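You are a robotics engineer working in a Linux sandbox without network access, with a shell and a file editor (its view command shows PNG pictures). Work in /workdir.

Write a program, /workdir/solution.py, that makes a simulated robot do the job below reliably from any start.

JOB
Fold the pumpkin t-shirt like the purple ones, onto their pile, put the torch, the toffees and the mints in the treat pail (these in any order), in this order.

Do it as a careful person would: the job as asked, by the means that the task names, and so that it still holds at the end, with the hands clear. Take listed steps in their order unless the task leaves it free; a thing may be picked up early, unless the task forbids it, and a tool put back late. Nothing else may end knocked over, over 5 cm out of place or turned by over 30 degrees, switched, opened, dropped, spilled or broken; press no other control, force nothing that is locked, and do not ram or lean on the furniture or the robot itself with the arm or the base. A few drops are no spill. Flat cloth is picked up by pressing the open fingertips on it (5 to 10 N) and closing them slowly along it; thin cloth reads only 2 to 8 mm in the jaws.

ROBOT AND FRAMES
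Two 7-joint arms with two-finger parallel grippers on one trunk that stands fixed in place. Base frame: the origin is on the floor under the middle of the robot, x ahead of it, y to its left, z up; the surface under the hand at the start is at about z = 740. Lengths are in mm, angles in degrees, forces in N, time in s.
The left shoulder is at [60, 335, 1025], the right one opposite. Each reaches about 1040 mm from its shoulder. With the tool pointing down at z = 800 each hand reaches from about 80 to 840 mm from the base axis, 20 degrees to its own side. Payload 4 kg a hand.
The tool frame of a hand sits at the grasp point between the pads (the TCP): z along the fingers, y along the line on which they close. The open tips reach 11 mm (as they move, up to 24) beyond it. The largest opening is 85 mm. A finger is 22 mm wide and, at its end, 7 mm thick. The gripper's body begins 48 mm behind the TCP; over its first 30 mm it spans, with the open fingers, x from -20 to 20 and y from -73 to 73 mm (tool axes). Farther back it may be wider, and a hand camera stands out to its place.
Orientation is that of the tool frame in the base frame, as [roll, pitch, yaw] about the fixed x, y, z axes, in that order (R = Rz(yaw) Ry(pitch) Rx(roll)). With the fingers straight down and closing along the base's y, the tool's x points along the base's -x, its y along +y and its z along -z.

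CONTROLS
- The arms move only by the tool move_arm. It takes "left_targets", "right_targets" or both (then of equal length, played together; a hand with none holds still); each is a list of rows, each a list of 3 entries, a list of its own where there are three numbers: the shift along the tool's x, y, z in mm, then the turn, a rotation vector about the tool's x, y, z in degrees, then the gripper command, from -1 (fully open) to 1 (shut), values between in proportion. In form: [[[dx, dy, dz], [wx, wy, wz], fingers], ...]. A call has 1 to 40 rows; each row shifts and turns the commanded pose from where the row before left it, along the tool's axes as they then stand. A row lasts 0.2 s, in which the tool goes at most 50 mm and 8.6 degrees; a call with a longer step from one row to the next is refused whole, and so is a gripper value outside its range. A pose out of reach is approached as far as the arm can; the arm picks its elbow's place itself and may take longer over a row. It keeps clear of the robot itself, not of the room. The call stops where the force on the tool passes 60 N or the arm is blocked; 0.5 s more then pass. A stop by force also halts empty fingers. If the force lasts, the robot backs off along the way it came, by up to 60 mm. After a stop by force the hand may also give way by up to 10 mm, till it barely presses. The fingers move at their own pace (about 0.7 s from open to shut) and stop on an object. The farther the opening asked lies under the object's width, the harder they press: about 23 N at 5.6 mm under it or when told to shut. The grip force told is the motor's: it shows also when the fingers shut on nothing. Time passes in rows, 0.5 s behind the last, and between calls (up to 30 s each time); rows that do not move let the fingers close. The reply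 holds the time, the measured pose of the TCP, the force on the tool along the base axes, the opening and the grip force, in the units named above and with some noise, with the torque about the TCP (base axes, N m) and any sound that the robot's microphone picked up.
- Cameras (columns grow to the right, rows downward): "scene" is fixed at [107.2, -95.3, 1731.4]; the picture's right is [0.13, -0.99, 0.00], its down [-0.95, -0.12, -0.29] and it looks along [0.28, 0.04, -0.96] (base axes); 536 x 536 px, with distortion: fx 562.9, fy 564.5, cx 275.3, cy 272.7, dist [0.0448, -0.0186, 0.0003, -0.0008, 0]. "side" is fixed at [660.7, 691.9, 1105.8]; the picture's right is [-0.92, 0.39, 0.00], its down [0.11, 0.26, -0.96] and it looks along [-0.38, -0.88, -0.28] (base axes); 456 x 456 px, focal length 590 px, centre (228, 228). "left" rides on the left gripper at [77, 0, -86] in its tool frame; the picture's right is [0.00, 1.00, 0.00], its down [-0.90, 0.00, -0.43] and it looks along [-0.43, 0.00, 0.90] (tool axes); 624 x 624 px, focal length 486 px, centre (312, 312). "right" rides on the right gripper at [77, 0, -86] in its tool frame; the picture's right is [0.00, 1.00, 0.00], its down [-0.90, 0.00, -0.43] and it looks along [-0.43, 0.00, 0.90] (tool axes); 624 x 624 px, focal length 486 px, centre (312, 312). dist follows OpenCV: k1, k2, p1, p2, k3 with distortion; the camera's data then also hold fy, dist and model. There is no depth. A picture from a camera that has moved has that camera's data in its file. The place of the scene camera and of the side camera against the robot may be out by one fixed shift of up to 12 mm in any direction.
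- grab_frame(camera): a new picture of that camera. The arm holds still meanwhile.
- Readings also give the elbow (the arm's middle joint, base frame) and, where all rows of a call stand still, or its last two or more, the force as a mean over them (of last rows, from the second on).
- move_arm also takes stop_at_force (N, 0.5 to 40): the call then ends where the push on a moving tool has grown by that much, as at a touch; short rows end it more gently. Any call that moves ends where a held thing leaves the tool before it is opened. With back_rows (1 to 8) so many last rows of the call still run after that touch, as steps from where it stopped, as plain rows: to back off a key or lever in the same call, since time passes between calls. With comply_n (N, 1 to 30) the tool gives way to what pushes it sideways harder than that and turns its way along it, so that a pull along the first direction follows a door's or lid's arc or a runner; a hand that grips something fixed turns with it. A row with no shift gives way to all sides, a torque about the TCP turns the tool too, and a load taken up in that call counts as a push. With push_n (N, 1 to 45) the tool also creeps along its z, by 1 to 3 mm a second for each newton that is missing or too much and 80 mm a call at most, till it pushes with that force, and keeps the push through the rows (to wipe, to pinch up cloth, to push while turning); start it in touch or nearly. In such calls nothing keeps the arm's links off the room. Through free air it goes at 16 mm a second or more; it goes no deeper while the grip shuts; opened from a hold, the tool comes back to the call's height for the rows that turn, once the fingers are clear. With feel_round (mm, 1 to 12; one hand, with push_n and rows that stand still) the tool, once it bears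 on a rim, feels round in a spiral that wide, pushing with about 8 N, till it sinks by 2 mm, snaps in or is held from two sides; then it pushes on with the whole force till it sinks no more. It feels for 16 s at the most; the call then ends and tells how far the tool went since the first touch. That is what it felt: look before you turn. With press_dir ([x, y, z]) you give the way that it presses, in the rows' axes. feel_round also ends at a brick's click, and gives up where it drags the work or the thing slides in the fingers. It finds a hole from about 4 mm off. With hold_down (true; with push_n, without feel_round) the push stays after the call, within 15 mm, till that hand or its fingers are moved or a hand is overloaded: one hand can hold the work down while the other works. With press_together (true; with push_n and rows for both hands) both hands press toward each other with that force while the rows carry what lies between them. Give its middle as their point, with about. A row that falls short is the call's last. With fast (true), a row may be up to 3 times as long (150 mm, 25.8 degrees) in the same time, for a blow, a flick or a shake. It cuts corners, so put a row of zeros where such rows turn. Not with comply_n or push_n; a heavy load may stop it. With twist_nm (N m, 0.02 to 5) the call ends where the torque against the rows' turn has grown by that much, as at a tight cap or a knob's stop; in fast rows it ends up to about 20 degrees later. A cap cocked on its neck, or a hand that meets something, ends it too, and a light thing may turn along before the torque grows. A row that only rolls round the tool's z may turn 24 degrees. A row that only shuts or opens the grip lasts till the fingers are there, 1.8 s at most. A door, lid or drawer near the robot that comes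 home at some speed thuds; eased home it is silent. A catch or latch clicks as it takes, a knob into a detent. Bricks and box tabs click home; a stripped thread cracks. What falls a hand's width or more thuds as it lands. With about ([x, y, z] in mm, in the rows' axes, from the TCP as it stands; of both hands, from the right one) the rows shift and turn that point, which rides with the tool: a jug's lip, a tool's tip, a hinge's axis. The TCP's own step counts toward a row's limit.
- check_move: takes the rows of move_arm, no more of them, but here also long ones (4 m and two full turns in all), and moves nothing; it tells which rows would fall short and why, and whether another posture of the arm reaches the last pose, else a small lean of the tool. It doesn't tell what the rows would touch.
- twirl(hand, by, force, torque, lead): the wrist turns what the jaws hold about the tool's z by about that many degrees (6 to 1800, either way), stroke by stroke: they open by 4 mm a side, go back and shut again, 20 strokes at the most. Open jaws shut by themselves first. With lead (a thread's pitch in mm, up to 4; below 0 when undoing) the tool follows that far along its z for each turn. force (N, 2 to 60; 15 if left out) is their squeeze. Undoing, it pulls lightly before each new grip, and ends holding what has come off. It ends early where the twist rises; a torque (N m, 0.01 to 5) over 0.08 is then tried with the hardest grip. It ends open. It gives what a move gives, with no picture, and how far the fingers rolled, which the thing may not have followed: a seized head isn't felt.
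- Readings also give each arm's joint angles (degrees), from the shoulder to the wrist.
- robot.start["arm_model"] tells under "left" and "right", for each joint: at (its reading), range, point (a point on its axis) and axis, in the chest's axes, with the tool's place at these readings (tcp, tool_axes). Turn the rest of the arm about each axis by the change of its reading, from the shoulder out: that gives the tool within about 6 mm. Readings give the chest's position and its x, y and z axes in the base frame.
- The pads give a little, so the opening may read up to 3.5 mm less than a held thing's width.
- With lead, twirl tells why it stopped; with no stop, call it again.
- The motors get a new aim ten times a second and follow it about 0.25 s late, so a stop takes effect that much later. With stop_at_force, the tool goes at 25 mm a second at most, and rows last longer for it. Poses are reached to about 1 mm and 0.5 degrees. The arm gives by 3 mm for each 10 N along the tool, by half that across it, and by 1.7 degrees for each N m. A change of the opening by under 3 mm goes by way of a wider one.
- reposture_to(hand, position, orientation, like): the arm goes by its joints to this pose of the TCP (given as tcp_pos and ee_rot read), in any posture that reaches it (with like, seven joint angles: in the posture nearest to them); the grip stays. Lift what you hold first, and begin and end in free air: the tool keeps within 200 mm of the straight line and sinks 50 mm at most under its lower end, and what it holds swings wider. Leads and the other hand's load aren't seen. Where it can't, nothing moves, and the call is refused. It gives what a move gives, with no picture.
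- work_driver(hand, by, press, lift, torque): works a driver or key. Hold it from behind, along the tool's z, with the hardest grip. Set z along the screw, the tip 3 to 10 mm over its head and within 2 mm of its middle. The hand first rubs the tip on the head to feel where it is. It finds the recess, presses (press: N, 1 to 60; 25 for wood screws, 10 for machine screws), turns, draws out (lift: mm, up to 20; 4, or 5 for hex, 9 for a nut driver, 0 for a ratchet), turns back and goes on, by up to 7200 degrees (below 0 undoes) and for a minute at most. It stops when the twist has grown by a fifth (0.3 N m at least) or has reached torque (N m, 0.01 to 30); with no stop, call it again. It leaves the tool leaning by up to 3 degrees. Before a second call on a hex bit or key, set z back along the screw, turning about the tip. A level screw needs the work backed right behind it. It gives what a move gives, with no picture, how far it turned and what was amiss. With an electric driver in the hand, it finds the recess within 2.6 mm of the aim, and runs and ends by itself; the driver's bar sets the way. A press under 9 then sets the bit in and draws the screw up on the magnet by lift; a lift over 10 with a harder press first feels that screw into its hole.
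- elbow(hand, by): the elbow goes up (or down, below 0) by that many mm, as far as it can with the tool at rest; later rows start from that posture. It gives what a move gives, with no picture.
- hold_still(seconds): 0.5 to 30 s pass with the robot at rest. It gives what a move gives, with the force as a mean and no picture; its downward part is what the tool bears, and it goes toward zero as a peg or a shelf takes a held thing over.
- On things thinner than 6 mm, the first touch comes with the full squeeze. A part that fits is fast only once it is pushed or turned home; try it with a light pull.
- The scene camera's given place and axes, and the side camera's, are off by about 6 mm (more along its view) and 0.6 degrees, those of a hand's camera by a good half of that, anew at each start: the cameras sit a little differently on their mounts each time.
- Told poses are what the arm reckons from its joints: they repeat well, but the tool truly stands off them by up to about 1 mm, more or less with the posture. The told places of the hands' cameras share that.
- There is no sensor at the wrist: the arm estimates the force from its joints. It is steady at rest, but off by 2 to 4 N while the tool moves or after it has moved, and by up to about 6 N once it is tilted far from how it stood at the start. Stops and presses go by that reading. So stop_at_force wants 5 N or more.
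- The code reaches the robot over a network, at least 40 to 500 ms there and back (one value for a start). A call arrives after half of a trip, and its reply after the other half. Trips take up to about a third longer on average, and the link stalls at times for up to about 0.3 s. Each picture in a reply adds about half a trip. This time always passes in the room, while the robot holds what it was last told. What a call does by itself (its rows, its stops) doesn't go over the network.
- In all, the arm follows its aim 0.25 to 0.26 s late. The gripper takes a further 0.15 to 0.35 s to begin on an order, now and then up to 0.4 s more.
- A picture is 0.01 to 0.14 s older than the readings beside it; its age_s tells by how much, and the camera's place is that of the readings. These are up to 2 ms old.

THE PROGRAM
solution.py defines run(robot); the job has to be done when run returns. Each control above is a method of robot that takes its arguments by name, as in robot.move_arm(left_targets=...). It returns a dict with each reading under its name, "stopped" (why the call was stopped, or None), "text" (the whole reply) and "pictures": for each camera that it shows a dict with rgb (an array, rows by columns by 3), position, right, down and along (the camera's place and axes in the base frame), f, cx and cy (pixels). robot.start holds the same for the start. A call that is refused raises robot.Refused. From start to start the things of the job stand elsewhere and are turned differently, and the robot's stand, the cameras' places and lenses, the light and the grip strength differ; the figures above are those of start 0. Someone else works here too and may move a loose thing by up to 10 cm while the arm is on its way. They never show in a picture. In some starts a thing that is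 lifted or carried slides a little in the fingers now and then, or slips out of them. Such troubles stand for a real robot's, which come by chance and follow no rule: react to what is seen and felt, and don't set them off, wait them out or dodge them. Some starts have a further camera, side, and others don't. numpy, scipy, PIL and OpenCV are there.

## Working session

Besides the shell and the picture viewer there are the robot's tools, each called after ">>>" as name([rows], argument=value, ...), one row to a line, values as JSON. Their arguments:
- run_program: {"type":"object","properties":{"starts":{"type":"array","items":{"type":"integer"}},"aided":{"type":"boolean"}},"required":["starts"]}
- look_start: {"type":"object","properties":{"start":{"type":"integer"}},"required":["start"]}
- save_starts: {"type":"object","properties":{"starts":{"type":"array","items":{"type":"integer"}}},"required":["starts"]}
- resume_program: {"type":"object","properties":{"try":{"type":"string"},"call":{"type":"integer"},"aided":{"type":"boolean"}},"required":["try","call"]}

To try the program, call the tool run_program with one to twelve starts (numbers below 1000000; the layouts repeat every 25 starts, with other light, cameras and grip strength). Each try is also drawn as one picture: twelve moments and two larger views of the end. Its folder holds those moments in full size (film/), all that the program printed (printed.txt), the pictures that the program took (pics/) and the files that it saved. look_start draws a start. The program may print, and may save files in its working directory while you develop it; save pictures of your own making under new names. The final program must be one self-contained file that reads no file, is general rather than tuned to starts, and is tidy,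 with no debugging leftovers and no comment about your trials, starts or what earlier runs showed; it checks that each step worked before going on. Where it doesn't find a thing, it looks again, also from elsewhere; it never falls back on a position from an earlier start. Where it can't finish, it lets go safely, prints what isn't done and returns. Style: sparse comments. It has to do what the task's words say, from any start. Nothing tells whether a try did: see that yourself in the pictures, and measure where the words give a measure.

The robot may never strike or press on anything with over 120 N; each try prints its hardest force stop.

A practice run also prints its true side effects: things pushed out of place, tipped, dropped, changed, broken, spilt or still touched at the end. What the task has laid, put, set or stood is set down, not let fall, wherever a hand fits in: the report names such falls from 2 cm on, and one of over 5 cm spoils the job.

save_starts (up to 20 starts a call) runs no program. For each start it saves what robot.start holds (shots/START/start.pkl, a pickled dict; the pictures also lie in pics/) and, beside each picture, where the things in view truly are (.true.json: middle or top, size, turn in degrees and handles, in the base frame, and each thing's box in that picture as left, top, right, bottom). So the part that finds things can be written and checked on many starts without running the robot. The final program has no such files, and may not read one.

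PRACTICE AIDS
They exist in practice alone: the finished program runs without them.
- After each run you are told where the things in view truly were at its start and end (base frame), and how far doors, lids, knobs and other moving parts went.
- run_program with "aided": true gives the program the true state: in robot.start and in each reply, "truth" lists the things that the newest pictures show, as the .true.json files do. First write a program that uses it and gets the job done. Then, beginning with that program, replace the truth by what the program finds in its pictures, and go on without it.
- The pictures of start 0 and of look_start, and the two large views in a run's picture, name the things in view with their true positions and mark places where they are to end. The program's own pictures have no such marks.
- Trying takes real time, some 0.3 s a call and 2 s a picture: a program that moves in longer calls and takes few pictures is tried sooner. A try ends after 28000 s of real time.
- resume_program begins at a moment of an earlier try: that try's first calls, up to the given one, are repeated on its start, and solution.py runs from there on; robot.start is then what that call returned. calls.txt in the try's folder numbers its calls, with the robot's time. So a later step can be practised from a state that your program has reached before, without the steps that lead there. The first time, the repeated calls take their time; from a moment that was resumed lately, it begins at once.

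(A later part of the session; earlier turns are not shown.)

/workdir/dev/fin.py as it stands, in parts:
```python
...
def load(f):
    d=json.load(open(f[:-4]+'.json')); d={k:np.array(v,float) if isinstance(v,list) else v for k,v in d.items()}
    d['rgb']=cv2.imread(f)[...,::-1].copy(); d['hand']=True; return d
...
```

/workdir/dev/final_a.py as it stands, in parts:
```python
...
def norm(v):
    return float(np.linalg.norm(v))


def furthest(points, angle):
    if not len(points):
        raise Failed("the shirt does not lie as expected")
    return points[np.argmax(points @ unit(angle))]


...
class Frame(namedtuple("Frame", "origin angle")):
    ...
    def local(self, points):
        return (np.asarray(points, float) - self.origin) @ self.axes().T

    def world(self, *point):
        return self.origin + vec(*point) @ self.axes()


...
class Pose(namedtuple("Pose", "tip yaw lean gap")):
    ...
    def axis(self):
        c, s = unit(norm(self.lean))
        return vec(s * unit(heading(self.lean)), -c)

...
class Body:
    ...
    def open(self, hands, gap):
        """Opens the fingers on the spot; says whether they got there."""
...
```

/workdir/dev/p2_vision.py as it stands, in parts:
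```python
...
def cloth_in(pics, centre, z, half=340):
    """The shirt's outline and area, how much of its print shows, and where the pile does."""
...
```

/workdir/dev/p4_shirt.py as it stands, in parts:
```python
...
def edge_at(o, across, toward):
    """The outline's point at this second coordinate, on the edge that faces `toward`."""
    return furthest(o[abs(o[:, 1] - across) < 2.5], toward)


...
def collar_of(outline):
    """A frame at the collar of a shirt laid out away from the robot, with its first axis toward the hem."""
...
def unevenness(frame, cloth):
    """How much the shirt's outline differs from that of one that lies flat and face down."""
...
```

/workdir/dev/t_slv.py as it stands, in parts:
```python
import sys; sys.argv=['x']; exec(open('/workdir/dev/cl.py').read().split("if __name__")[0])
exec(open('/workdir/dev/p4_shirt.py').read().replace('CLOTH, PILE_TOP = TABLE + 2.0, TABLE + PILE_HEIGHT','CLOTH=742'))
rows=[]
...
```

View /workdir/viz/m2.png

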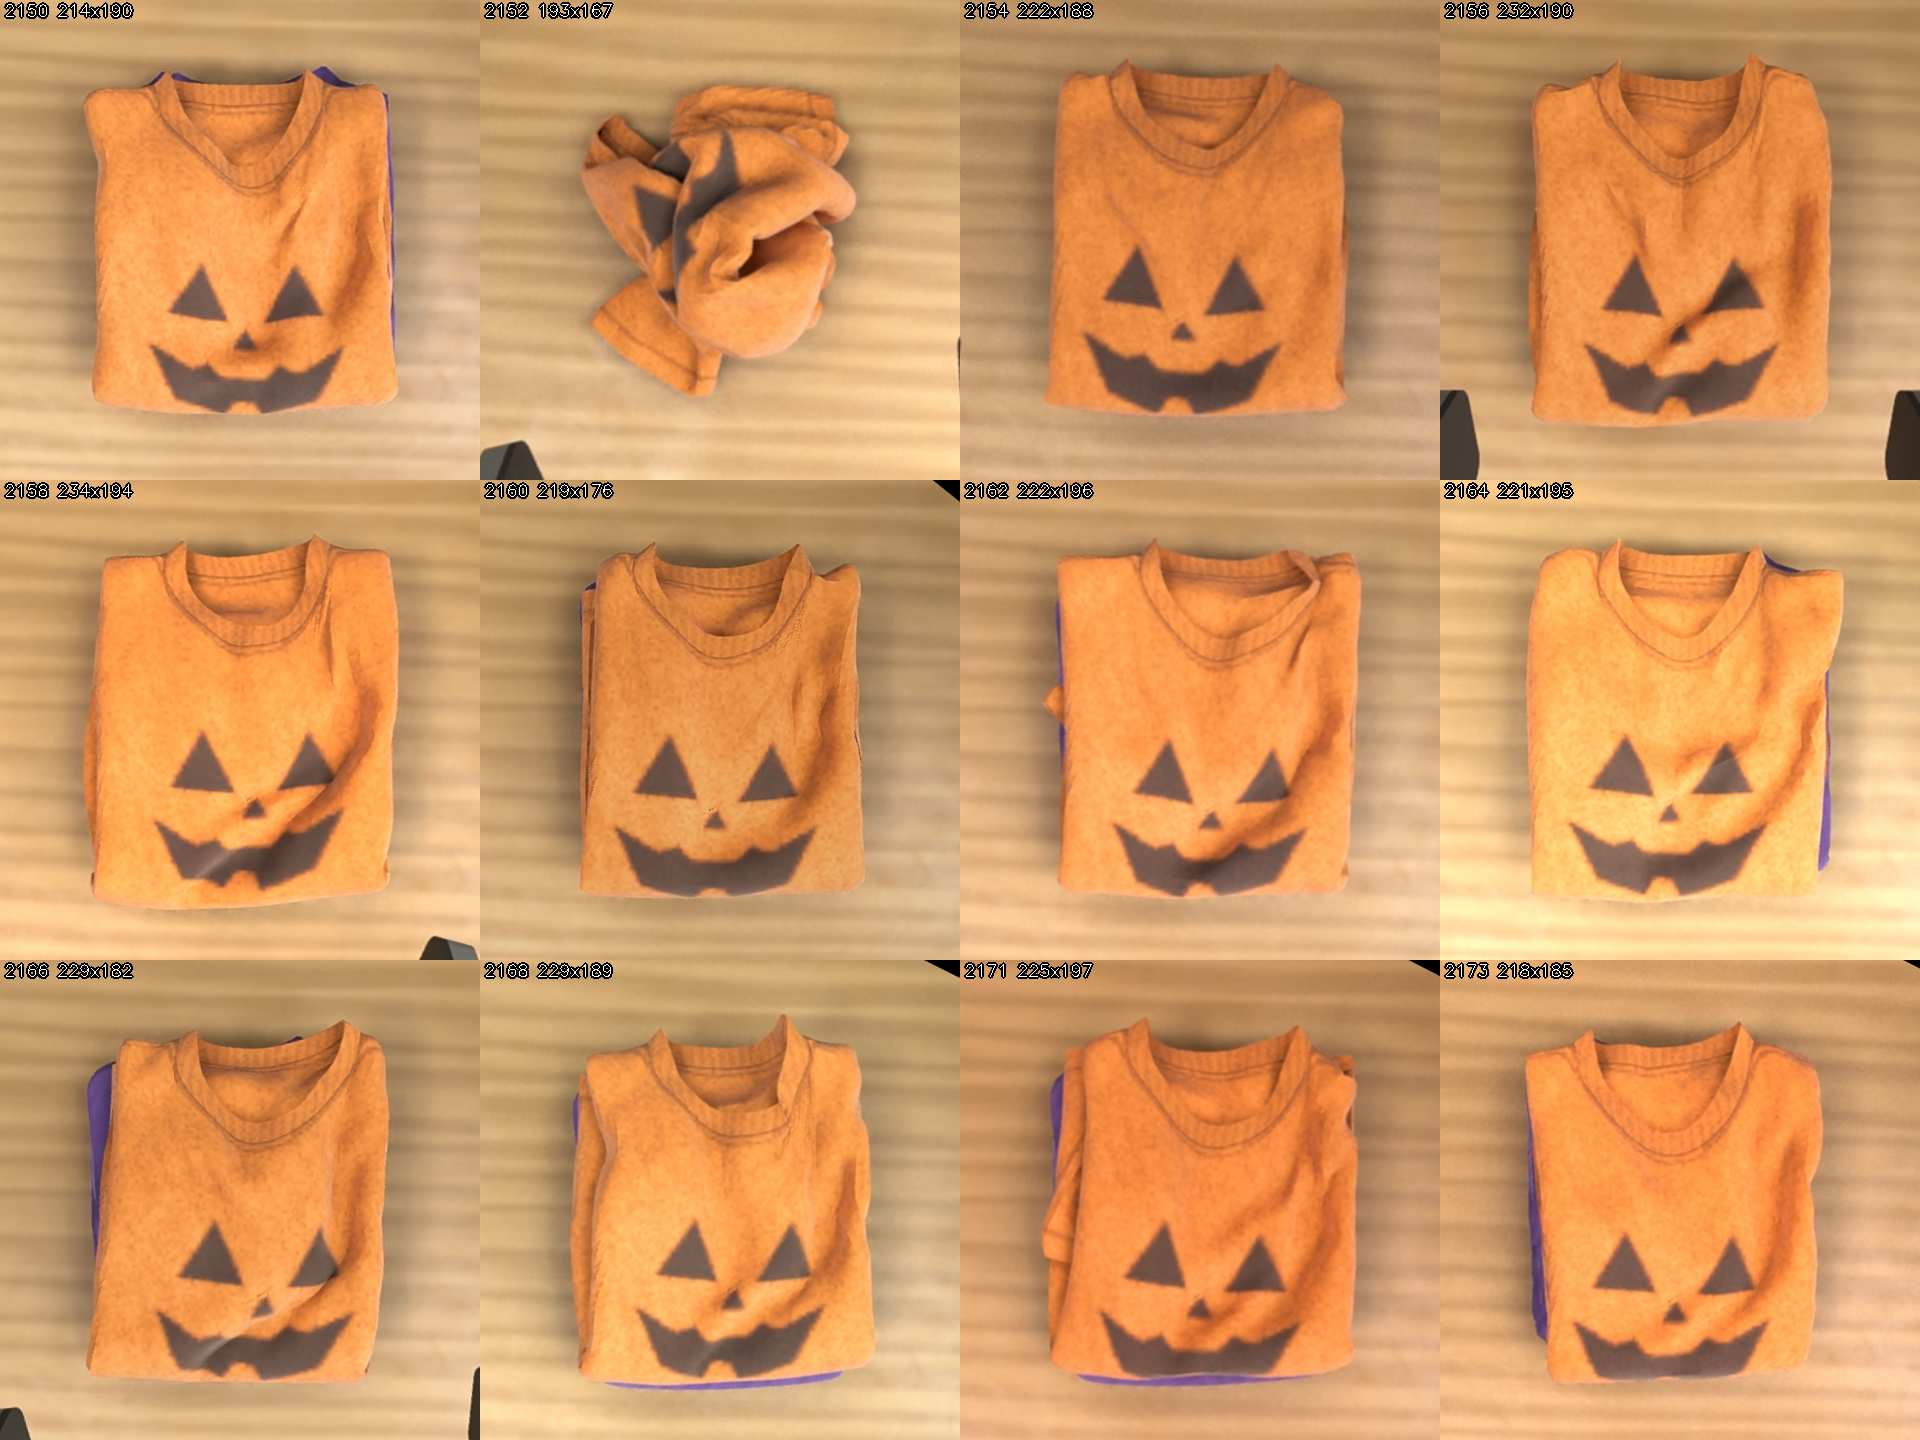

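```bash
cd /workdir; grep -l "folded" shots/*/pics/*.true.json | head -3; python3 - <<'E'
import json,glob,pickle
n=0
for f in sorted(glob.glob('shots/*/pics/*.true.json')):
    d=json.load(open(f))
    L=d if isinstance(d,list) else d.get('things',d)
    fs=[t for t in L if 'folded' in str(t)]
    if fs and n<4: print(f,fs); n+=1
s=pickle.load(open(sorted(glob.glob('shots/*/start.pkl'))[0],'rb'))
print(s['arm_model']['left'])
E
for r in runs/029_start2118 runs/030_start2146 runs/030_start2134 runs/030_start2143; do echo $r; grep -E 'fold_side' $r/log.txt | grep -E 'travel|settle|keep|REFUSED|\] pinch<' | cut -c1-250; done
```

```text
{'at': [-3.38, 11.85, -30.45, 86.76, 6.03, 82.92, 152.74], 'range': [[-175.0, 175.0], [-126.0, 126.0], [-175.0, 175.0], [2.0, 145.0], [-175.0, 175.0], [-117.0, 117.0], [-175.0, 175.0]], 'point': [[60.0, 330.0, -128.4], [59.7, 335.4, 0.0], [102.4, 344.3, 205.9], [142.7, 341.2, 412.5], [323.8, 240.7, 387.8], [417.2, 192.4, 375.0], [417.4, 192.1, 207.5]], 'axis': [[0.0, 0.0, -1.0], [-0.059, 0.9983, 0.0], [0.205, 0.0121, 0.9787], [0.4442, 0.8899, -0.104], [0.8824, -0.4546, -0.1214], [0.4581, 0.8889, 0.0002], [0.0017, -0.0007, -1.0]], 'slides': [False, False, False, False, False, False, False], 'tcp': [417.6, 192.0, 65.5], 'tool_axes': [[-1.0, -0.0001, -0.0017], [-0.0001, 1.0, -0.0007], [0.0017, -0.0007, -1.0]]}
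runs/029_start2118
#111 [261.9 1287s] travel<pinch<fold_side r:[883,-152,909] y-3 l[30,0] F[0.6,-2.8,-1.9] g30.4 j[7,65,-36,33,47,62,-33] 
#112 [265.7 1293s] travel<pinch<fold_side l:[529,-195,910] y-94 l[-2,-25] F[-1.4,1.1,0.6] g30.1 j[30,50,-19,59,-6,58,55] 
#113 [273.6 1417s] pinch<fold_side<fold l:[533,-194,747] y-94 l[-1,-25] F[1.1,0.7,7.2] g2.3 j[29,62,-20,67,-6,38,61] r:[884,-150,747] y-3 l[25,-1] F[-1.0,-1.0,8.5] g4.9 j[8,78,-35,30,49,55,-34] 
#121 [293.0 1567s] travel<pinch<fold_side l:[906,112,910] y-4 l[34,-3] F[-2.9,-0.7,-2.6] g30.1 j[17,63,0,33,8,50,-17] 
#122 [297.2 1574s] travel<pinch<fold_side SHORT r:[581,203,925] y87 l[1,25] F[-0.1,1.4,-0.7] g30.1 j[19,68,-76,44,53,74,26] !! right hand out of reach, approached as far as the arm can: row 11 (row 11: the arm would meet the other arm; short by 45.0 
#124 [298.3 1576s] settle<travel<pinch<fold_side r:[581,203,925] y87 l[1,25] F[0.0,1.6,-0.5] g30.1 j[19,68,-76,44,53,74,26] !! right hand out of reach, approached as far as the arm can: row 1 (row 1: the arm would meet the other arm; short by 45.0 mm
#125 [299.9 1578s] travel<pinch<fold_side SHORT r:[581,203,925] y87 l[1,25] F[0.1,1.2,-0.4] g30.1 j[19,68,-76,44,53,74,26] !! right hand out of reach, approached as far as the arm can: row 1 (row 1: the arm would meet the other arm; short by 46.0 mm 
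runs/030_start2146
#90 [172.4 585s] travel<pinch<fold_side r:[905,-129,911] y2 l[35,2] F[1.1,3.8,0.6] g30.3 j[7,65,-36,36,49,54,-31] 
#91 [175.4 589s] travel<pinch<fold_side l:[576,-243,913] y-88 l[1,-25] F[-2.4,1.1,-0.5] g29.6 j[36,59,-14,37,-6,68,48] !! left hand out of reach, approached as far as the arm can: row 11 (row 11: the arm would meet the other arm; short by 11.0 mm and
#92 [175.4 589s] settle<keep_elbow_out<pinch<fold_side l:[576,-243,913] y-88 l[1,-25] F[-2.4,1.1,-0.5] g29.6 j[36,59,-14,37,-6,68,48] !! left hand out of reach, approached as far as the arm can: row 11 (row 11: the arm would meet the other arm; short
#93 [184.1 647s] pinch<fold_side<fold l:[573,-255,744] y-88 l[1,-25] F[-2.6,-0.1,4.7] g2.4 j[30,72,-33,47,15,48,43] r:[907,-130,747] y2 l[30,1] F[0.4,3.6,5.6] g2.7 j[8,78,-34,32,51,48,-33] 
#101 [201.1 740s] travel<pinch<fold_side l:[896,122,906] y2 l[32,0] F[-0.4,1.1,-2.0] g30.3 j[13,64,-17,31,30,56,-28] 
#102 [202.8 742s] settle<keep_elbow_out<pinch<fold_side l:[896,123,910] y2 l[32,0] F[-1.1,-0.5,-1.7] g30.3 j[17,64,-2,30,14,56,-24] 
#103 [206.1 746s] travel<pinch<fold_side r:[537,183,909] y92 l[-1,25] F[1.0,1.8,-0.2] g30.3 j[16,59,-58,60,34,61,32] 
#104 [210.0 771s] pinch<fold_side<fold l:[898,124,747] y2 l[30,1] F[0.0,1.3,4.1] g2.0 j[18,74,0,35,14,43,-28] r:[540,183,747] y92 l[0,25] F[1.0,0.7,9.7] g3.1 j[16,70,-52,68,41,42,31] 
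runs/030_start2134
#182 [373.7 1988s] travel<pinch<fold_side r:[852,-119,912] y3 l[25,2] F[0.1,-2.9,-1.3] g30.0 j[10,64,-33,31,40,66,-26] 
#183 [376.6 1991s] travel<pinch<fold_side l:[540,-221,911] y-88 l[1,-25] F[0.6,2.0,0.8] g30.0 j[22,60,-54,53,33,62,29] 
#184 [384.2 2029s] pinch<fold_side<fold l:[542,-220,746] y-88 l[1,-25] F[1.2,3.3,5.0] g2.7 j[21,71,-49,62,39,44,28] r:[854,-120,747] y2 l[23,1] F[1.2,-3.2,3.7] g2.7 j[9,75,-31,36,43,54,-31] 
#192 [399.9 2099s] travel<pinch<fold_side l:[844,133,910] y2 l[25,-1] F[-0.2,2.9,0.1] g30.0 j[7,63,-39,36,46,66,-33] 
#193 [402.5 2103s] travel<pinch<fold_side r:[484,180,911] y92 l[-1,25] F[1.5,-2.8,-0.9] g30.3 j[16,53,-54,70,30,54,29] 
#194 [410.1 2172s] pinch<fold_side<fold l:[845,133,745] y2 l[20,1] F[-0.6,1.1,5.1] g3.3 j[8,76,-37,35,49,58,-36] r:[486,181,748] y92 l[-1,25] F[0.4,-2.7,6.1] g2.1 j[18,64,-47,79,38,35,26] 
runs/030_start2143
#112 [244.3 938s] travel<pinch<fold_side r:[897,-143,913] y0 l[32,1] F[0.7,0.3,0.2] g29.9 j[7,64,-34,34,45,57,-30] 
#113 [247.9 944s] travel<pinch<fold_side l:[569,-239,910] y-90 l[0,-25] F[0.5,-0.1,1.0] g29.6 j[26,66,-59,39,38,70,34] 
#114 [251.2 964s] pinch<fold_side<fold l:[572,-239,747] y-90 l[0,-25] F[0.7,0.3,7.0] g2.7 j[23,77,-56,49,43,52,32] r:[898,-142,746] y0 l[28,0] F[1.6,-1.2,3.2] g2.4 j[8,78,-32,32,47,50,-32] 
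#122 [268.4 1071s] travel<pinch<fold_side l:[901,116,910] y0 l[35,-1] F[-2.3,-0.3,1.3] g29.9 j[8,66,-41,35,56,56,-36] 
#123 [271.1 1074s] travel<pinch<fold_side r:[541,187,910] y90 l[0,25] F[1.1,-1.7,1.5] g29.9 j[17,58,-56,59,32,60,32] 
#124 [278.8 1139s] pinch<fold_side<fold l:[903,117,747] y0 l[31,0] F[-3.1,-0.1,5.5] g2.4 j[9,80,-39,31,58,50,-38] r:[545,187,747] y90 l[1,25] F[3.8,-1.5,6.9] g2.7 j[17,70,-50,67,39,42,31] 
```

```bash
cd /workdir; cat > dev/t_arms.py <<'E'
import glob,re,pickle,sys,numpy as np
from scipy.spatial.transform import Rotation as Rot
AM=pickle.load(open(sorted(glob.glob('/workdir/shots/*/start.pkl'))[0],'rb'))['arm_model']
def fk(h,q):
    m=AM[h]; P=np.array(m['point']+[m['tcp'],list(np.array(m['tcp'])+np.array(m['tool_axes']).T@np.array([77,0,-100]) if False else np.array(m['tcp'])+np.array([77,0,-100])@np.array(m['tool_axes']))],float); A=np.array(m['axis'],float)
    for i in range(7):
        R=Rot.from_rotvec(A[i]*np.radians(q[i]-m['at'][i])); P[i+1:]=P[i]+R.apply(P[i+1:]-P[i])
        if i<6: A[i+1:]=R.apply(A[i+1:])
    return P+[0,0,1025]
def links(P): 
    t=np.linspace(0,1,15)[:,None]
    return {'upper':P[1]+t*(P[3]-P[1]),'fore':P[3]+t*(P[5]-P[3]),'wrist':P[5]+t*(P[6]-P[5]),'hand':P[6]+t*(P[7]-P[6]),'cam':P[8][None]}
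def dist(ql,qr):
    a,b=links(fk('left',ql)),links(fk('right',qr))
    return sorted((np.linalg.norm(a[i][:,None]-b[j],axis=-1).min(),i,j) for i in a for j in b)
if __name__=='__main__':
  out=[]
  for r in sorted(glob.glob('/workdir/runs/0[23][0-9]_start*')):
    try: L=open(r+'/log.txt').read().splitlines()
    except: continue
    q={};pos={}
    for l in L:
        if not l.startswith('#'): continue
        ms=re.findall(r' ([lr]):(\[[^]]*\]) (y\S+) (l\[[^]]*\]) F\[[^]]*\] g\S+ j(\[[^]]*\])',l)
        for h,p,y,ln,j in ms: q[h]=eval(j); pos[h]=p+y+ln
        if len(q)==2 and ms:
            d=dist(q['l'],q['r']); meet='meet the other' in l
            out.append((d[0][0],meet,r.split('/')[-1],l.split()[0],l.split('] ')[1].split()[0][:30],d[0][1:],pos['l'],pos['r'],q['l'],q['r']))
  out.sort(key=lambda o:o[0])
  for o in out[:45]: print(f'{o[0]:.0f}',*o[1:])
  print('meets:',[(round(o[0]),o[2],o[3],o[4],o[5]) for o in out if o[1]])
E
python3 dev/t_arms.py | cut -c1-260; python3 - <<'E'
import json,glob
for f in sorted(glob.glob('/workdir/shots/*/pics/*.true.json'))[:2]: print(open(f).read()[:900])
E
```

```text
56 False 027_start1705 #126 rise<travel<pinch ('fore', 'cam') [906,-49,910]y-2l[50,-3] [574,-61,970]y88l[2,25] [28, 68, -14, 34, 52, 41, -55] [-14, 44, -56, 76, 15, 61, 55]
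56 False 027_start1705 #127 settle<travel<pinch<fold_side ('fore', 'cam') [906,-49,910]y-2l[50,-3] [574,-61,970]y88l[2,25] [28, 68, -14, 34, 52, 41, -55] [-14, 44, -56, 76, 15, 61, 55]
57 True 027_start1705 #128 travel<pinch<fold_side ('fore', 'cam') [906,-49,910]y-2l[50,-3] [572,-52,965]y88l[1,25] [28, 68, -14, 34, 52, 41, -55] [-14, 45, -57, 76, 17, 61, 53]
58 False 028_start1952 #70 travel<pinch<lay_by_sleeves ('cam', 'hand') [559,-140,925]y-31l[16,-11] [568,-207,1038]y14l[25,6] [25, 48, -44, 67, 44, 60, -39] [-30, 20, -59, 96, 28, 50, -22]
66 True 027_start1705 #125 travel<pinch<fold_side ('fore', 'cam') [906,-49,910]y-2l[50,-3] [574,-61,955]y88l[2,25] [28, 68, -14, 34, 52, 41, -55] [-14, 44, -55, 78, 16, 59, 55]
67 False 021_start886 #21 travel<peek<tow ('hand', 'hand') [377,-171,963]y-75l[18,-63] [440,-161,837]y2l[0,0] [0, 47, -62, 129, 0, -34, 46] [-5, 35, -43, 107, 31, 50, -52]
67 False 021_start886 #19 rise<travel<peek ('hand', 'hand') [379,-166,966]y-73l[19,-62] [440,-161,837]y2l[0,0] [0, 45, -62, 129, -4, -32, 46] [-5, 35, -43, 107, 31, 50, -52]
68 False 021_start886 #20 settle<travel<peek<tow ('hand', 'hand') [378,-166,966]y-72l[19,-61] [440,-161,837]y2l[0,0] [0, 44, -62, 129, -3, -32, 44] [-5, 35, -43, 107, 31, 50, -52]
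69 True 028_start1805 #128 travel<pinch<fold_side ('cam', 'fore') [628,55,1052]y-90l[0,-20] [890,-17,911]y-0l[40,1] [8, 42, -20, 44, -5, 87, 68] [24, 64, -12, 34, 35, 49, -41]
70 True 025_start1420 #88 turn_sleeves ('hand', 'hand') [490,-251,768]y32l[3,-3] [494,-320,772]y32l[0,0] [45, 73, -38, 34, 38, 76, -98] [-22, 43, -35, 107, 35, 42, -1]
70 False 025_start1420 #89 open<release<turn_sleeves ('hand', 'hand') [490,-251,768]y32l[3,-3] [494,-320,772]y32l[0,0] [45, 73, -38, 34, 38, 76, -98] [-22, 43, -35, 107, 35, 42, -1]
70 False 025_start1420 #91 rise<look ('hand', 'hand') [490,-251,910]y32l[5,-7] [495,-320,910]y32l[0,0] [44, 62, -41, 33, 37, 83, -97] [-28, 30, -44, 97, 23, 62, 9]
70 False 021_start886 #18 travel<peek<tow ('hand', 'hand') [380,-166,961]y-73l[19,-62] [440,-161,837]y2l[0,0] [0, 46, -62, 130, -3, -34, 47] [-5, 35, -43, 107, 31, 50, -52]
72 False 028_start2093 #80 travel<pinch<lay_by_sleeves ('cam', 'hand') [621,-252,932]y-34l[18,-15] [619,-320,1037]y2l[25,1] [39, 64, -42, 30, 45, 71, -26] [-37, 25, -55, 90, 31, 53, -23]
74 False 024_start1338 #132 pinch<fold_half ('cam', 'cam') [432,79,747]y-118l[-12,-24] [384,-13,745]y83l[4,27] [-20, 66, -61, 104, 40, 42, 66] [7, 45, -30, 125, 33, -2, 23]
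75 False 025_start1420 #90 release<turn_sleeves ('hand', 'hand') [489,-251,849]y32l[4,-6] [494,-321,852]y32l[0,0] [44, 66, -38, 35, 36, 79, -97] [-26, 35, -41, 102, 28, 53, 6]
76 False 028_start1952 #68 rise<travel<pinch ('cam', 'hand') [560,-142,960]y-32l[17,-12] [568,-207,1038]y14l[25,6] [24, 47, -46, 64, 44, 64, -37] [-30, 20, -59, 96, 28, 50, -22]
76 False 028_start1952 #69 settle<travel<pinch<lay_by_sle ('cam', 'hand') [560,-142,960]y-32l[17,-12] [568,-207,1038]y14l[25,6] [24, 47, -46, 64, 44, 64, -37] [-30, 20, -59, 96, 28, 50, -22]
76 False 027_start1705 #72 travel<pinch<lay_by_sleeves ('cam', 'hand') [671,-332,908]y-44l[28,-28] [658,-392,1038]y-6l[26,-3] [38, 69, -44, 34, 54, 48, -22] [-38, 30, -52, 82, 34, 56, -24]
77 False 027_start1721 #67 travel<pinch<lay_by_sleeves ('cam', 'hand') [682,-170,915]y-32l[21,-15] [679,-252,1037]y8l[26,4] [28, 59, -38, 43, 40, 60, -24] [-22, 32, -51, 78, 35, 57, -24]
78 False 028_start2093 #78 rise<travel<pinch ('cam', 'hand') [619,-249,954]y-33l[18,-15] [619,-320,1037]y2l[25,1] [39, 63, -44, 28, 45, 74, -25] [-37, 25, -55, 90, 31, 53, -23]
78 False 028_start2093 #79 settle<travel<pinch<lay_by_sle ('cam', 'hand') [619,-249,954]y-33l[18,-15] [619,-320,1037]y2l[25,1] [39, 63, -44, 28, 45, 74, -25] [-37, 25, -55, 90, 31, 53, -23]
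78 False 028_start1952 #67 travel<pinch<lay_by_sleeves ('cam', 'hand') [561,-134,915]y-31l[18,-16] [568,-207,1038]y14l[25,6] [20, 46, -45, 75, 45, 50, -42] [-30, 20, -59, 96, 28, 50, -22]
81 False 024_start1338 #131 travel<pinch<fold_half ('cam', 'cam') [430,79,910]y-117l[-12,-24] [382,-13,909]y83l[3,27] [-26, 52, -76, 96, 27, 61, 67] [-17, 32, -65, 116, 21, 30, 28]
82 False 030_start2130 #142 open<release<fold_half ('cam', 'cam') [882,-103,762]y-100l[35,-27] [871,-216,761]y100l[20,27] [14, 82, -46, 34, 51, 30, 59] [-14, 82, -57, 34, 32, 55, 97]
82 False 030_start2130 #140 pinch<fold_half<fold ('cam', 'cam') [482,-112,747]y-100l[-4,-27] [498,-218,748]y100l[-4,27] [6, 65, -53, 87, 39, 34, 39] [-38, 63, -56, 102, 32, 40, 76]
83 False 024_start1338 #104 lay_by_hem ('cam', 'cam') [761,71,754]y-85l[3,-20] [760,-70,751]y85l[3,20] [0, 80, -59, 34, 41, 71, 60] [2, 77, -43, 34, 24, 67, 66]
83 False 027_start1783 #59 travel<pinch<lay_by_sleeves ('cam', 'hand') [435,-47,910]y-32l[17,-10] [435,-135,1038]y28l[22,12] [-97, -33, -124, 102, -39, 43, 21] [9, -2, -17, 111, -2, 45, 2]
83 False 028_start1933 #56 travel<pinch<lay_by_sleeves ('cam', 'hand') [431,-45,908]y-30l[17,-10] [451,-135,1038]y27l[23,12] [-92, -37, -115, 102, -47, 47, 25] [-49, 5, -78, 109, 8, 45, -6]
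84 True 029_start2118 #122 travel<pinch<fold_side ('fore', 'wrist') [906,112,910]y-4l[34,-3] [581,203,925]y87l[1,25] [17, 63, 0, 33, 8, 50, -17] [19, 68, -76, 44, 53, 74, 26]
84 True 029_start2118 #123 rise<travel<pinch ('fore', 'wrist') [906,112,910]y-4l[34,-3] [581,203,925]y87l[1,25] [17, 63, 0, 33, 8, 50, -17] [19, 68, -76, 44, 53, 74, 26]
84 True 029_start2118 #124 settle<travel<pinch<fold_side ('fore', 'wrist') [906,112,910]y-4l[34,-3] [581,203,925]y87l[1,25] [17, 63, 0, 33, 8, 50, -17] [19, 68, -76, 44, 53, 74, 26]
84 True 029_start2118 #125 travel<pinch<fold_side ('fore', 'wrist') [906,112,910]y-4l[34,-3] [581,203,925]y87l[1,25] [17, 63, 0, 33, 8, 50, -17] [19, 68, -76, 44, 53, 74, 26]
84 False 030_start2130 #141 fold_half<fold ('cam', 'cam') [884,-102,767]y-100l[36,-27] [872,-215,763]y100l[20,27] [14, 82, -45, 34, 51, 29, 58] [-14, 82, -57, 34, 32, 55, 97]
84 False 027_start1721 #110 travel<pinch<fold_side ('wrist', 'fore') [581,-239,911]y-89l[1,-25] [890,-123,912]y1l[32,2] [28, 64, -45, 37, 24, 68, 38] [8, 65, -36, 35, 48, 57, -31]
84 False 024_start1338 #103 lay_by_hem ('cam', 'cam') [293,70,1204]y-85l[20,-20] [294,-72,1204]y85l[20,20] [-66, 22, -142, 92, 27, 80, 11] [-32, -27, -37, 92, -34, 86, 75]
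85 True 030_start2146 #91 travel<pinch<fold_side ('wrist', 'fore') [576,-243,913]y-88l[1,-25] [905,-129,911]y2l[35,2] [36, 59, -14, 37, -6, 68, 48] [7, 65, -36, 36, 49, 54, -31]
85 True 030_start2146 #92 settle<keep_elbow_out<pinch<fo ('wrist', 'fore') [576,-243,913]y-88l[1,-25] [905,-129,911]y2l[35,2] [36, 59, -14, 37, -6, 68, 48] [7, 65, -36, 36, 49, 54, -31]
85 False 024_start1338 #105 open<release<lay_by_hem ('cam', 'cam') [761,70,753]y-85l[3,-20] [761,-70,751]y85l[2,20] [0, 80, -59, 34, 41, 70, 60] [2, 77, -43, 33, 24, 68, 66]
85 False 026_start1631 #29 travel<pinch<lay_by_sleeves ('cam', 'hand') [493,145,910]y-32l[17,-10] [509,38,1038]y40l[20,16] [-20, 26, -56, 113, 37, 35, -24] [5, 27, -54, 86, 33, 54, -24]
85 False 026_start1531 #29 travel<pinch<lay_by_sleeves ('cam', 'hand') [494,144,910]y-36l[16,-12] [511,47,1038]y40l[20,16] [-28, 34, -69, 112, 49, 42, -29] [6, 28, -54, 84, 34, 55, -25]
86 False 028_start1805 #71 settle<travel<pinch<lay_by_sle ('cam', 'hand') [675,-329,909]y-46l[28,-29] [661,-401,1038]y-6l[26,-3] [46, 64, -6, 35, 8, 41, -4] [-39, 30, -52, 81, 34, 56, -24]
87 False 026_start1531 #28 settle<travel<pinch<lay_by_sle ('cam', 'hand') [494,145,910]y-36l[16,-12] [511,47,1038]y40l[20,16] [-28, 34, -69, 112, 49, 42, -30] [6, 28, -54, 84, 34, 55, -25]
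87 False 029_start2102 #110 travel<pinch<fold_side ('wrist', 'fore') [562,-236,909]y-90l[0,-25] [904,-127,909]y0l[35,2] [26, 64, -56, 42, 34, 68, 34] [8, 65, -36, 35, 50, 55, -33]
87 False 027_start1770 #97 travel<pinch<fold_half ('cam', 'cam') [377,35,908]y-102l[-6,-26] [355,-80,909]y98l[-4,27] [-25, 49, -82, 111, 36, 47, 35] [-35, 42, -82, 118, 29, 41, 40]
meets: [(57, '027_start1705', '#128', 'travel<pinch<fold_side', ('fore', 'cam')), (66, '027_start1705', '#125', 'travel<pinch<fold_side', ('fore', 'cam')), (69, '028_start1805', '#128', 'travel<pinch<fold_side', ('cam', 'fore')), (70, '025_start1420', '#88', '
{"time_s": 0.0, "things": [{"name": "pumpkin t-shirt", "centre": [573.0, -347.0, 775.0], "corners": [[490.0, -381.0, 742.0], [639.0, -442.0, 751.0], [669.0, -286.0, 741.0], [515.0, -248.0, 745.0]], "top_z": 858.0, "own_corners": [[528.0, -357.0, 743.0], [569.0, -359.0, 741.0], [626.0, -414.0, 741.0], [543.0, -247.0, 741.0]], "lies_open": 0.21, "neck": [625.0, -328.0, 746.0]}, {"name": "torch", "centre": [402.0, 203.0, 782.0], "size": [40.0, 40.0, 85.0], "yaw": 5.0, "tilt": 0, "foot_top_z": [740.0, 825.0], "box": [297, 131, 346, 193]}, {"name": "treat pail", "top": [551.0, -10.0, 744.0], "size": [89.0, 89.0], "yaw": 165.0}, {"name": "toffees", "centre": [498.0, 200.0, 755.0], "size": [48.0, 48.0, 30.0], "yaw": -78.0, "tilt": 0, "foot_top_z": [740.0, 770.0], "box": [290, 240, 344, 299]}, {"name": "mints", "centre": [336.0, 12.0, 752.0], "size": [55.0, 36.0, 24.0], "yaw": 129.0, "tilt": 0, 
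{"time_s": 0.0, "things": [{"name": "pumpkin t-shirt", "centre": [573.0, -347.0, 775.0], "corners": [[490.0, -381.0, 742.0], [639.0, -442.0, 751.0], [669.0, -286.0, 741.0], [515.0, -248.0, 745.0]], "top_z": 858.0, "own_corners": [[528.0, -357.0, 743.0], [569.0, -359.0, 741.0], [626.0, -414.0, 741.0], [543.0, -247.0, 741.0]], "lies_open": 0.21, "neck": [625.0, -328.0, 746.0], "box": [53, 151, 296, 377]}, {"name": "torch", "centre": [402.0, 203.0, 782.0], "size": [40.0, 40.0, 85.0], "yaw": 5.0, "tilt": 0, "foot_top_z": [740.0, 825.0]}, {"name": "treat pail", "top": [551.0, -10.0, 744.0], "size": [89.0, 89.0], "yaw": 165.0}, {"name": "toffees", "centre": [498.0, 200.0, 755.0], "size": [48.0, 48.0, 30.0], "yaw": -78.0, "tilt": 0, "foot_top_z": [740.0, 770.0]}, {"name": "mints", "centre": [336.0, 12.0, 752.0], "size": [55.0, 36.0, 24.0], "yaw": 129.0, "tilt": 0, "foot_top_z": [740.0, 764.0]},
```

```bash
cd /workdir; cat > dev/t_arms2.py <<'E'
import sys; sys.path.insert(0,'/workdir/dev')
from t_arms import *
for r in sorted(glob.glob('/workdir/runs/0[23][0-9]_start*')):
    if int(r.split('/')[-1][:3])<28: continue
    try: L=open(r+'/log.txt').read().splitlines()
    except: continue
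    q={};pos={};prev=None
    for l in L:
        if not l.startswith('#'): continue
        ms=re.findall(r' ([lr]):(\[[^]]*\]) (y\S+) (l\[[^]]*\]) F\[[^]]*\] g\S+ j(\[[^]]*\])',l)
        for h,p,y,ln,j in ms: q[h]=eval(j); pos[h]=p+y+ln
        if len(q)==2 and ms:
            d=dist(q['l'],q['r'])
            if '] pinch<fold_side' in l and len(ms)==2 and prev and '] travel' in prev[1] or '] pinch<fold_side' in l and len(ms)==2 and 'settle' in prev[1]:
                if min(prev[0][0],d[0][0])<125: print(r[-4:],f'hover {prev[0][0]:.0f}',prev[0][1:],f'pinch {d[0][0]:.0f}',d[0][1:],pos['l'],pos['r'],'elb',fk('left',q['l'])[3].round(),fk('right',q['r'])[3].round())
            prev=(d[0],l)
E
python3 dev/t_arms2.py | cut -c1-240; python3 - <<'E'
import sys,glob; sys.argv=['x','031']
exec(open('/workdir/dev/fin.py').read().split("if __name__=='__main__':\n    rows")[0])
exec(open('/workdir/dev/p3_room.py').read()); exec(open('/workdir/dev/p4_shirt.py').read())
r='/workdir/runs/031_start2152/pics/'
for a,b in (('135_left','136_right'),('147_left','148_right')):
    ps=[load(r+a+'.png'),load(r+b+'.png')]; c=(axis(ps[0],742)+axis(ps[1],742))/2; cl=cloth_in(ps,c,743)
    if a[:3]=='135': fr=collar_of(cl.outline); print(fr, unevenness(fr,cl))
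    o=fr.local(cl.outline); side=1
    print(fr.world(edge_at(o, furthest(o, side * 45)[1] - side * 19, 0) - (5, 0)), fr.world(furthest(o[o[:, 0] < 200], side * 112) - (0, side * 4)))
E
```

```text
2102 hover 87 ('wrist', 'fore') pinch 108 ('wrist', 'fore') [565,-236,746]y-90l[1,-25] [905,-126,746]y1l[30,0] elb [ 434.  180. 1146.] [ 466. -265. 1116.]
2102 hover 109 ('fore', 'wrist') pinch 133 ('fore', 'wrist') [915,117,747]y-0l[33,0] [556,200,748]y90l[0,25] elb [ 467.  265. 1109.] [ 442. -214. 1160.]
2104 hover 96 ('wrist', 'fore') pinch 115 ('wrist', 'fore') [564,-244,746]y-91l[0,-25] [897,-142,747]y-1l[28,0] elb [ 435.  172. 1132.] [ 468. -279. 1116.]
2134 hover 113 ('wrist', 'fore') pinch 143 ('wrist', 'fore') [542,-220,746]y-88l[1,-25] [854,-120,747]y2l[23,1] elb [ 433.  195. 1167.] [ 462. -273. 1137.]
2141 hover 109 ('fore', 'wrist') pinch 125 ('fore', 'fore') [850,214,744]y-3l[18,-1] [528,349,747]y87l[1,28] elb [ 467.  337. 1131.] [ 402.  -93. 1089.]
2143 hover 100 ('wrist', 'fore') pinch 118 ('wrist', 'fore') [572,-239,747]y-90l[0,-25] [898,-142,746]y0l[28,0] elb [ 440.  178. 1125.] [ 468. -279. 1116.]
2146 hover 85 ('wrist', 'fore') pinch 109 ('wrist', 'fore') [573,-255,744]y-88l[1,-25] [907,-130,747]y2l[30,1] elb [ 409.  136. 1158.] [ 468. -279. 1116.]
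2146 hover 119 ('fore', 'wrist') pinch 133 ('fore', 'wrist') [898,124,747]y2l[30,1] [540,183,747]y92l[0,25] elb [ 446.  210. 1141.] [ 441. -229. 1174.]
Frame(origin=array([460.93676942,   9.82033419]), angle=np.float64(-2.4309083370403997)) 8.180963033766457
[888.44126894 127.53240733] [584.26711091 235.32393381]
[915.76255768 109.99604136] [590.58839965 236.78756785]
```

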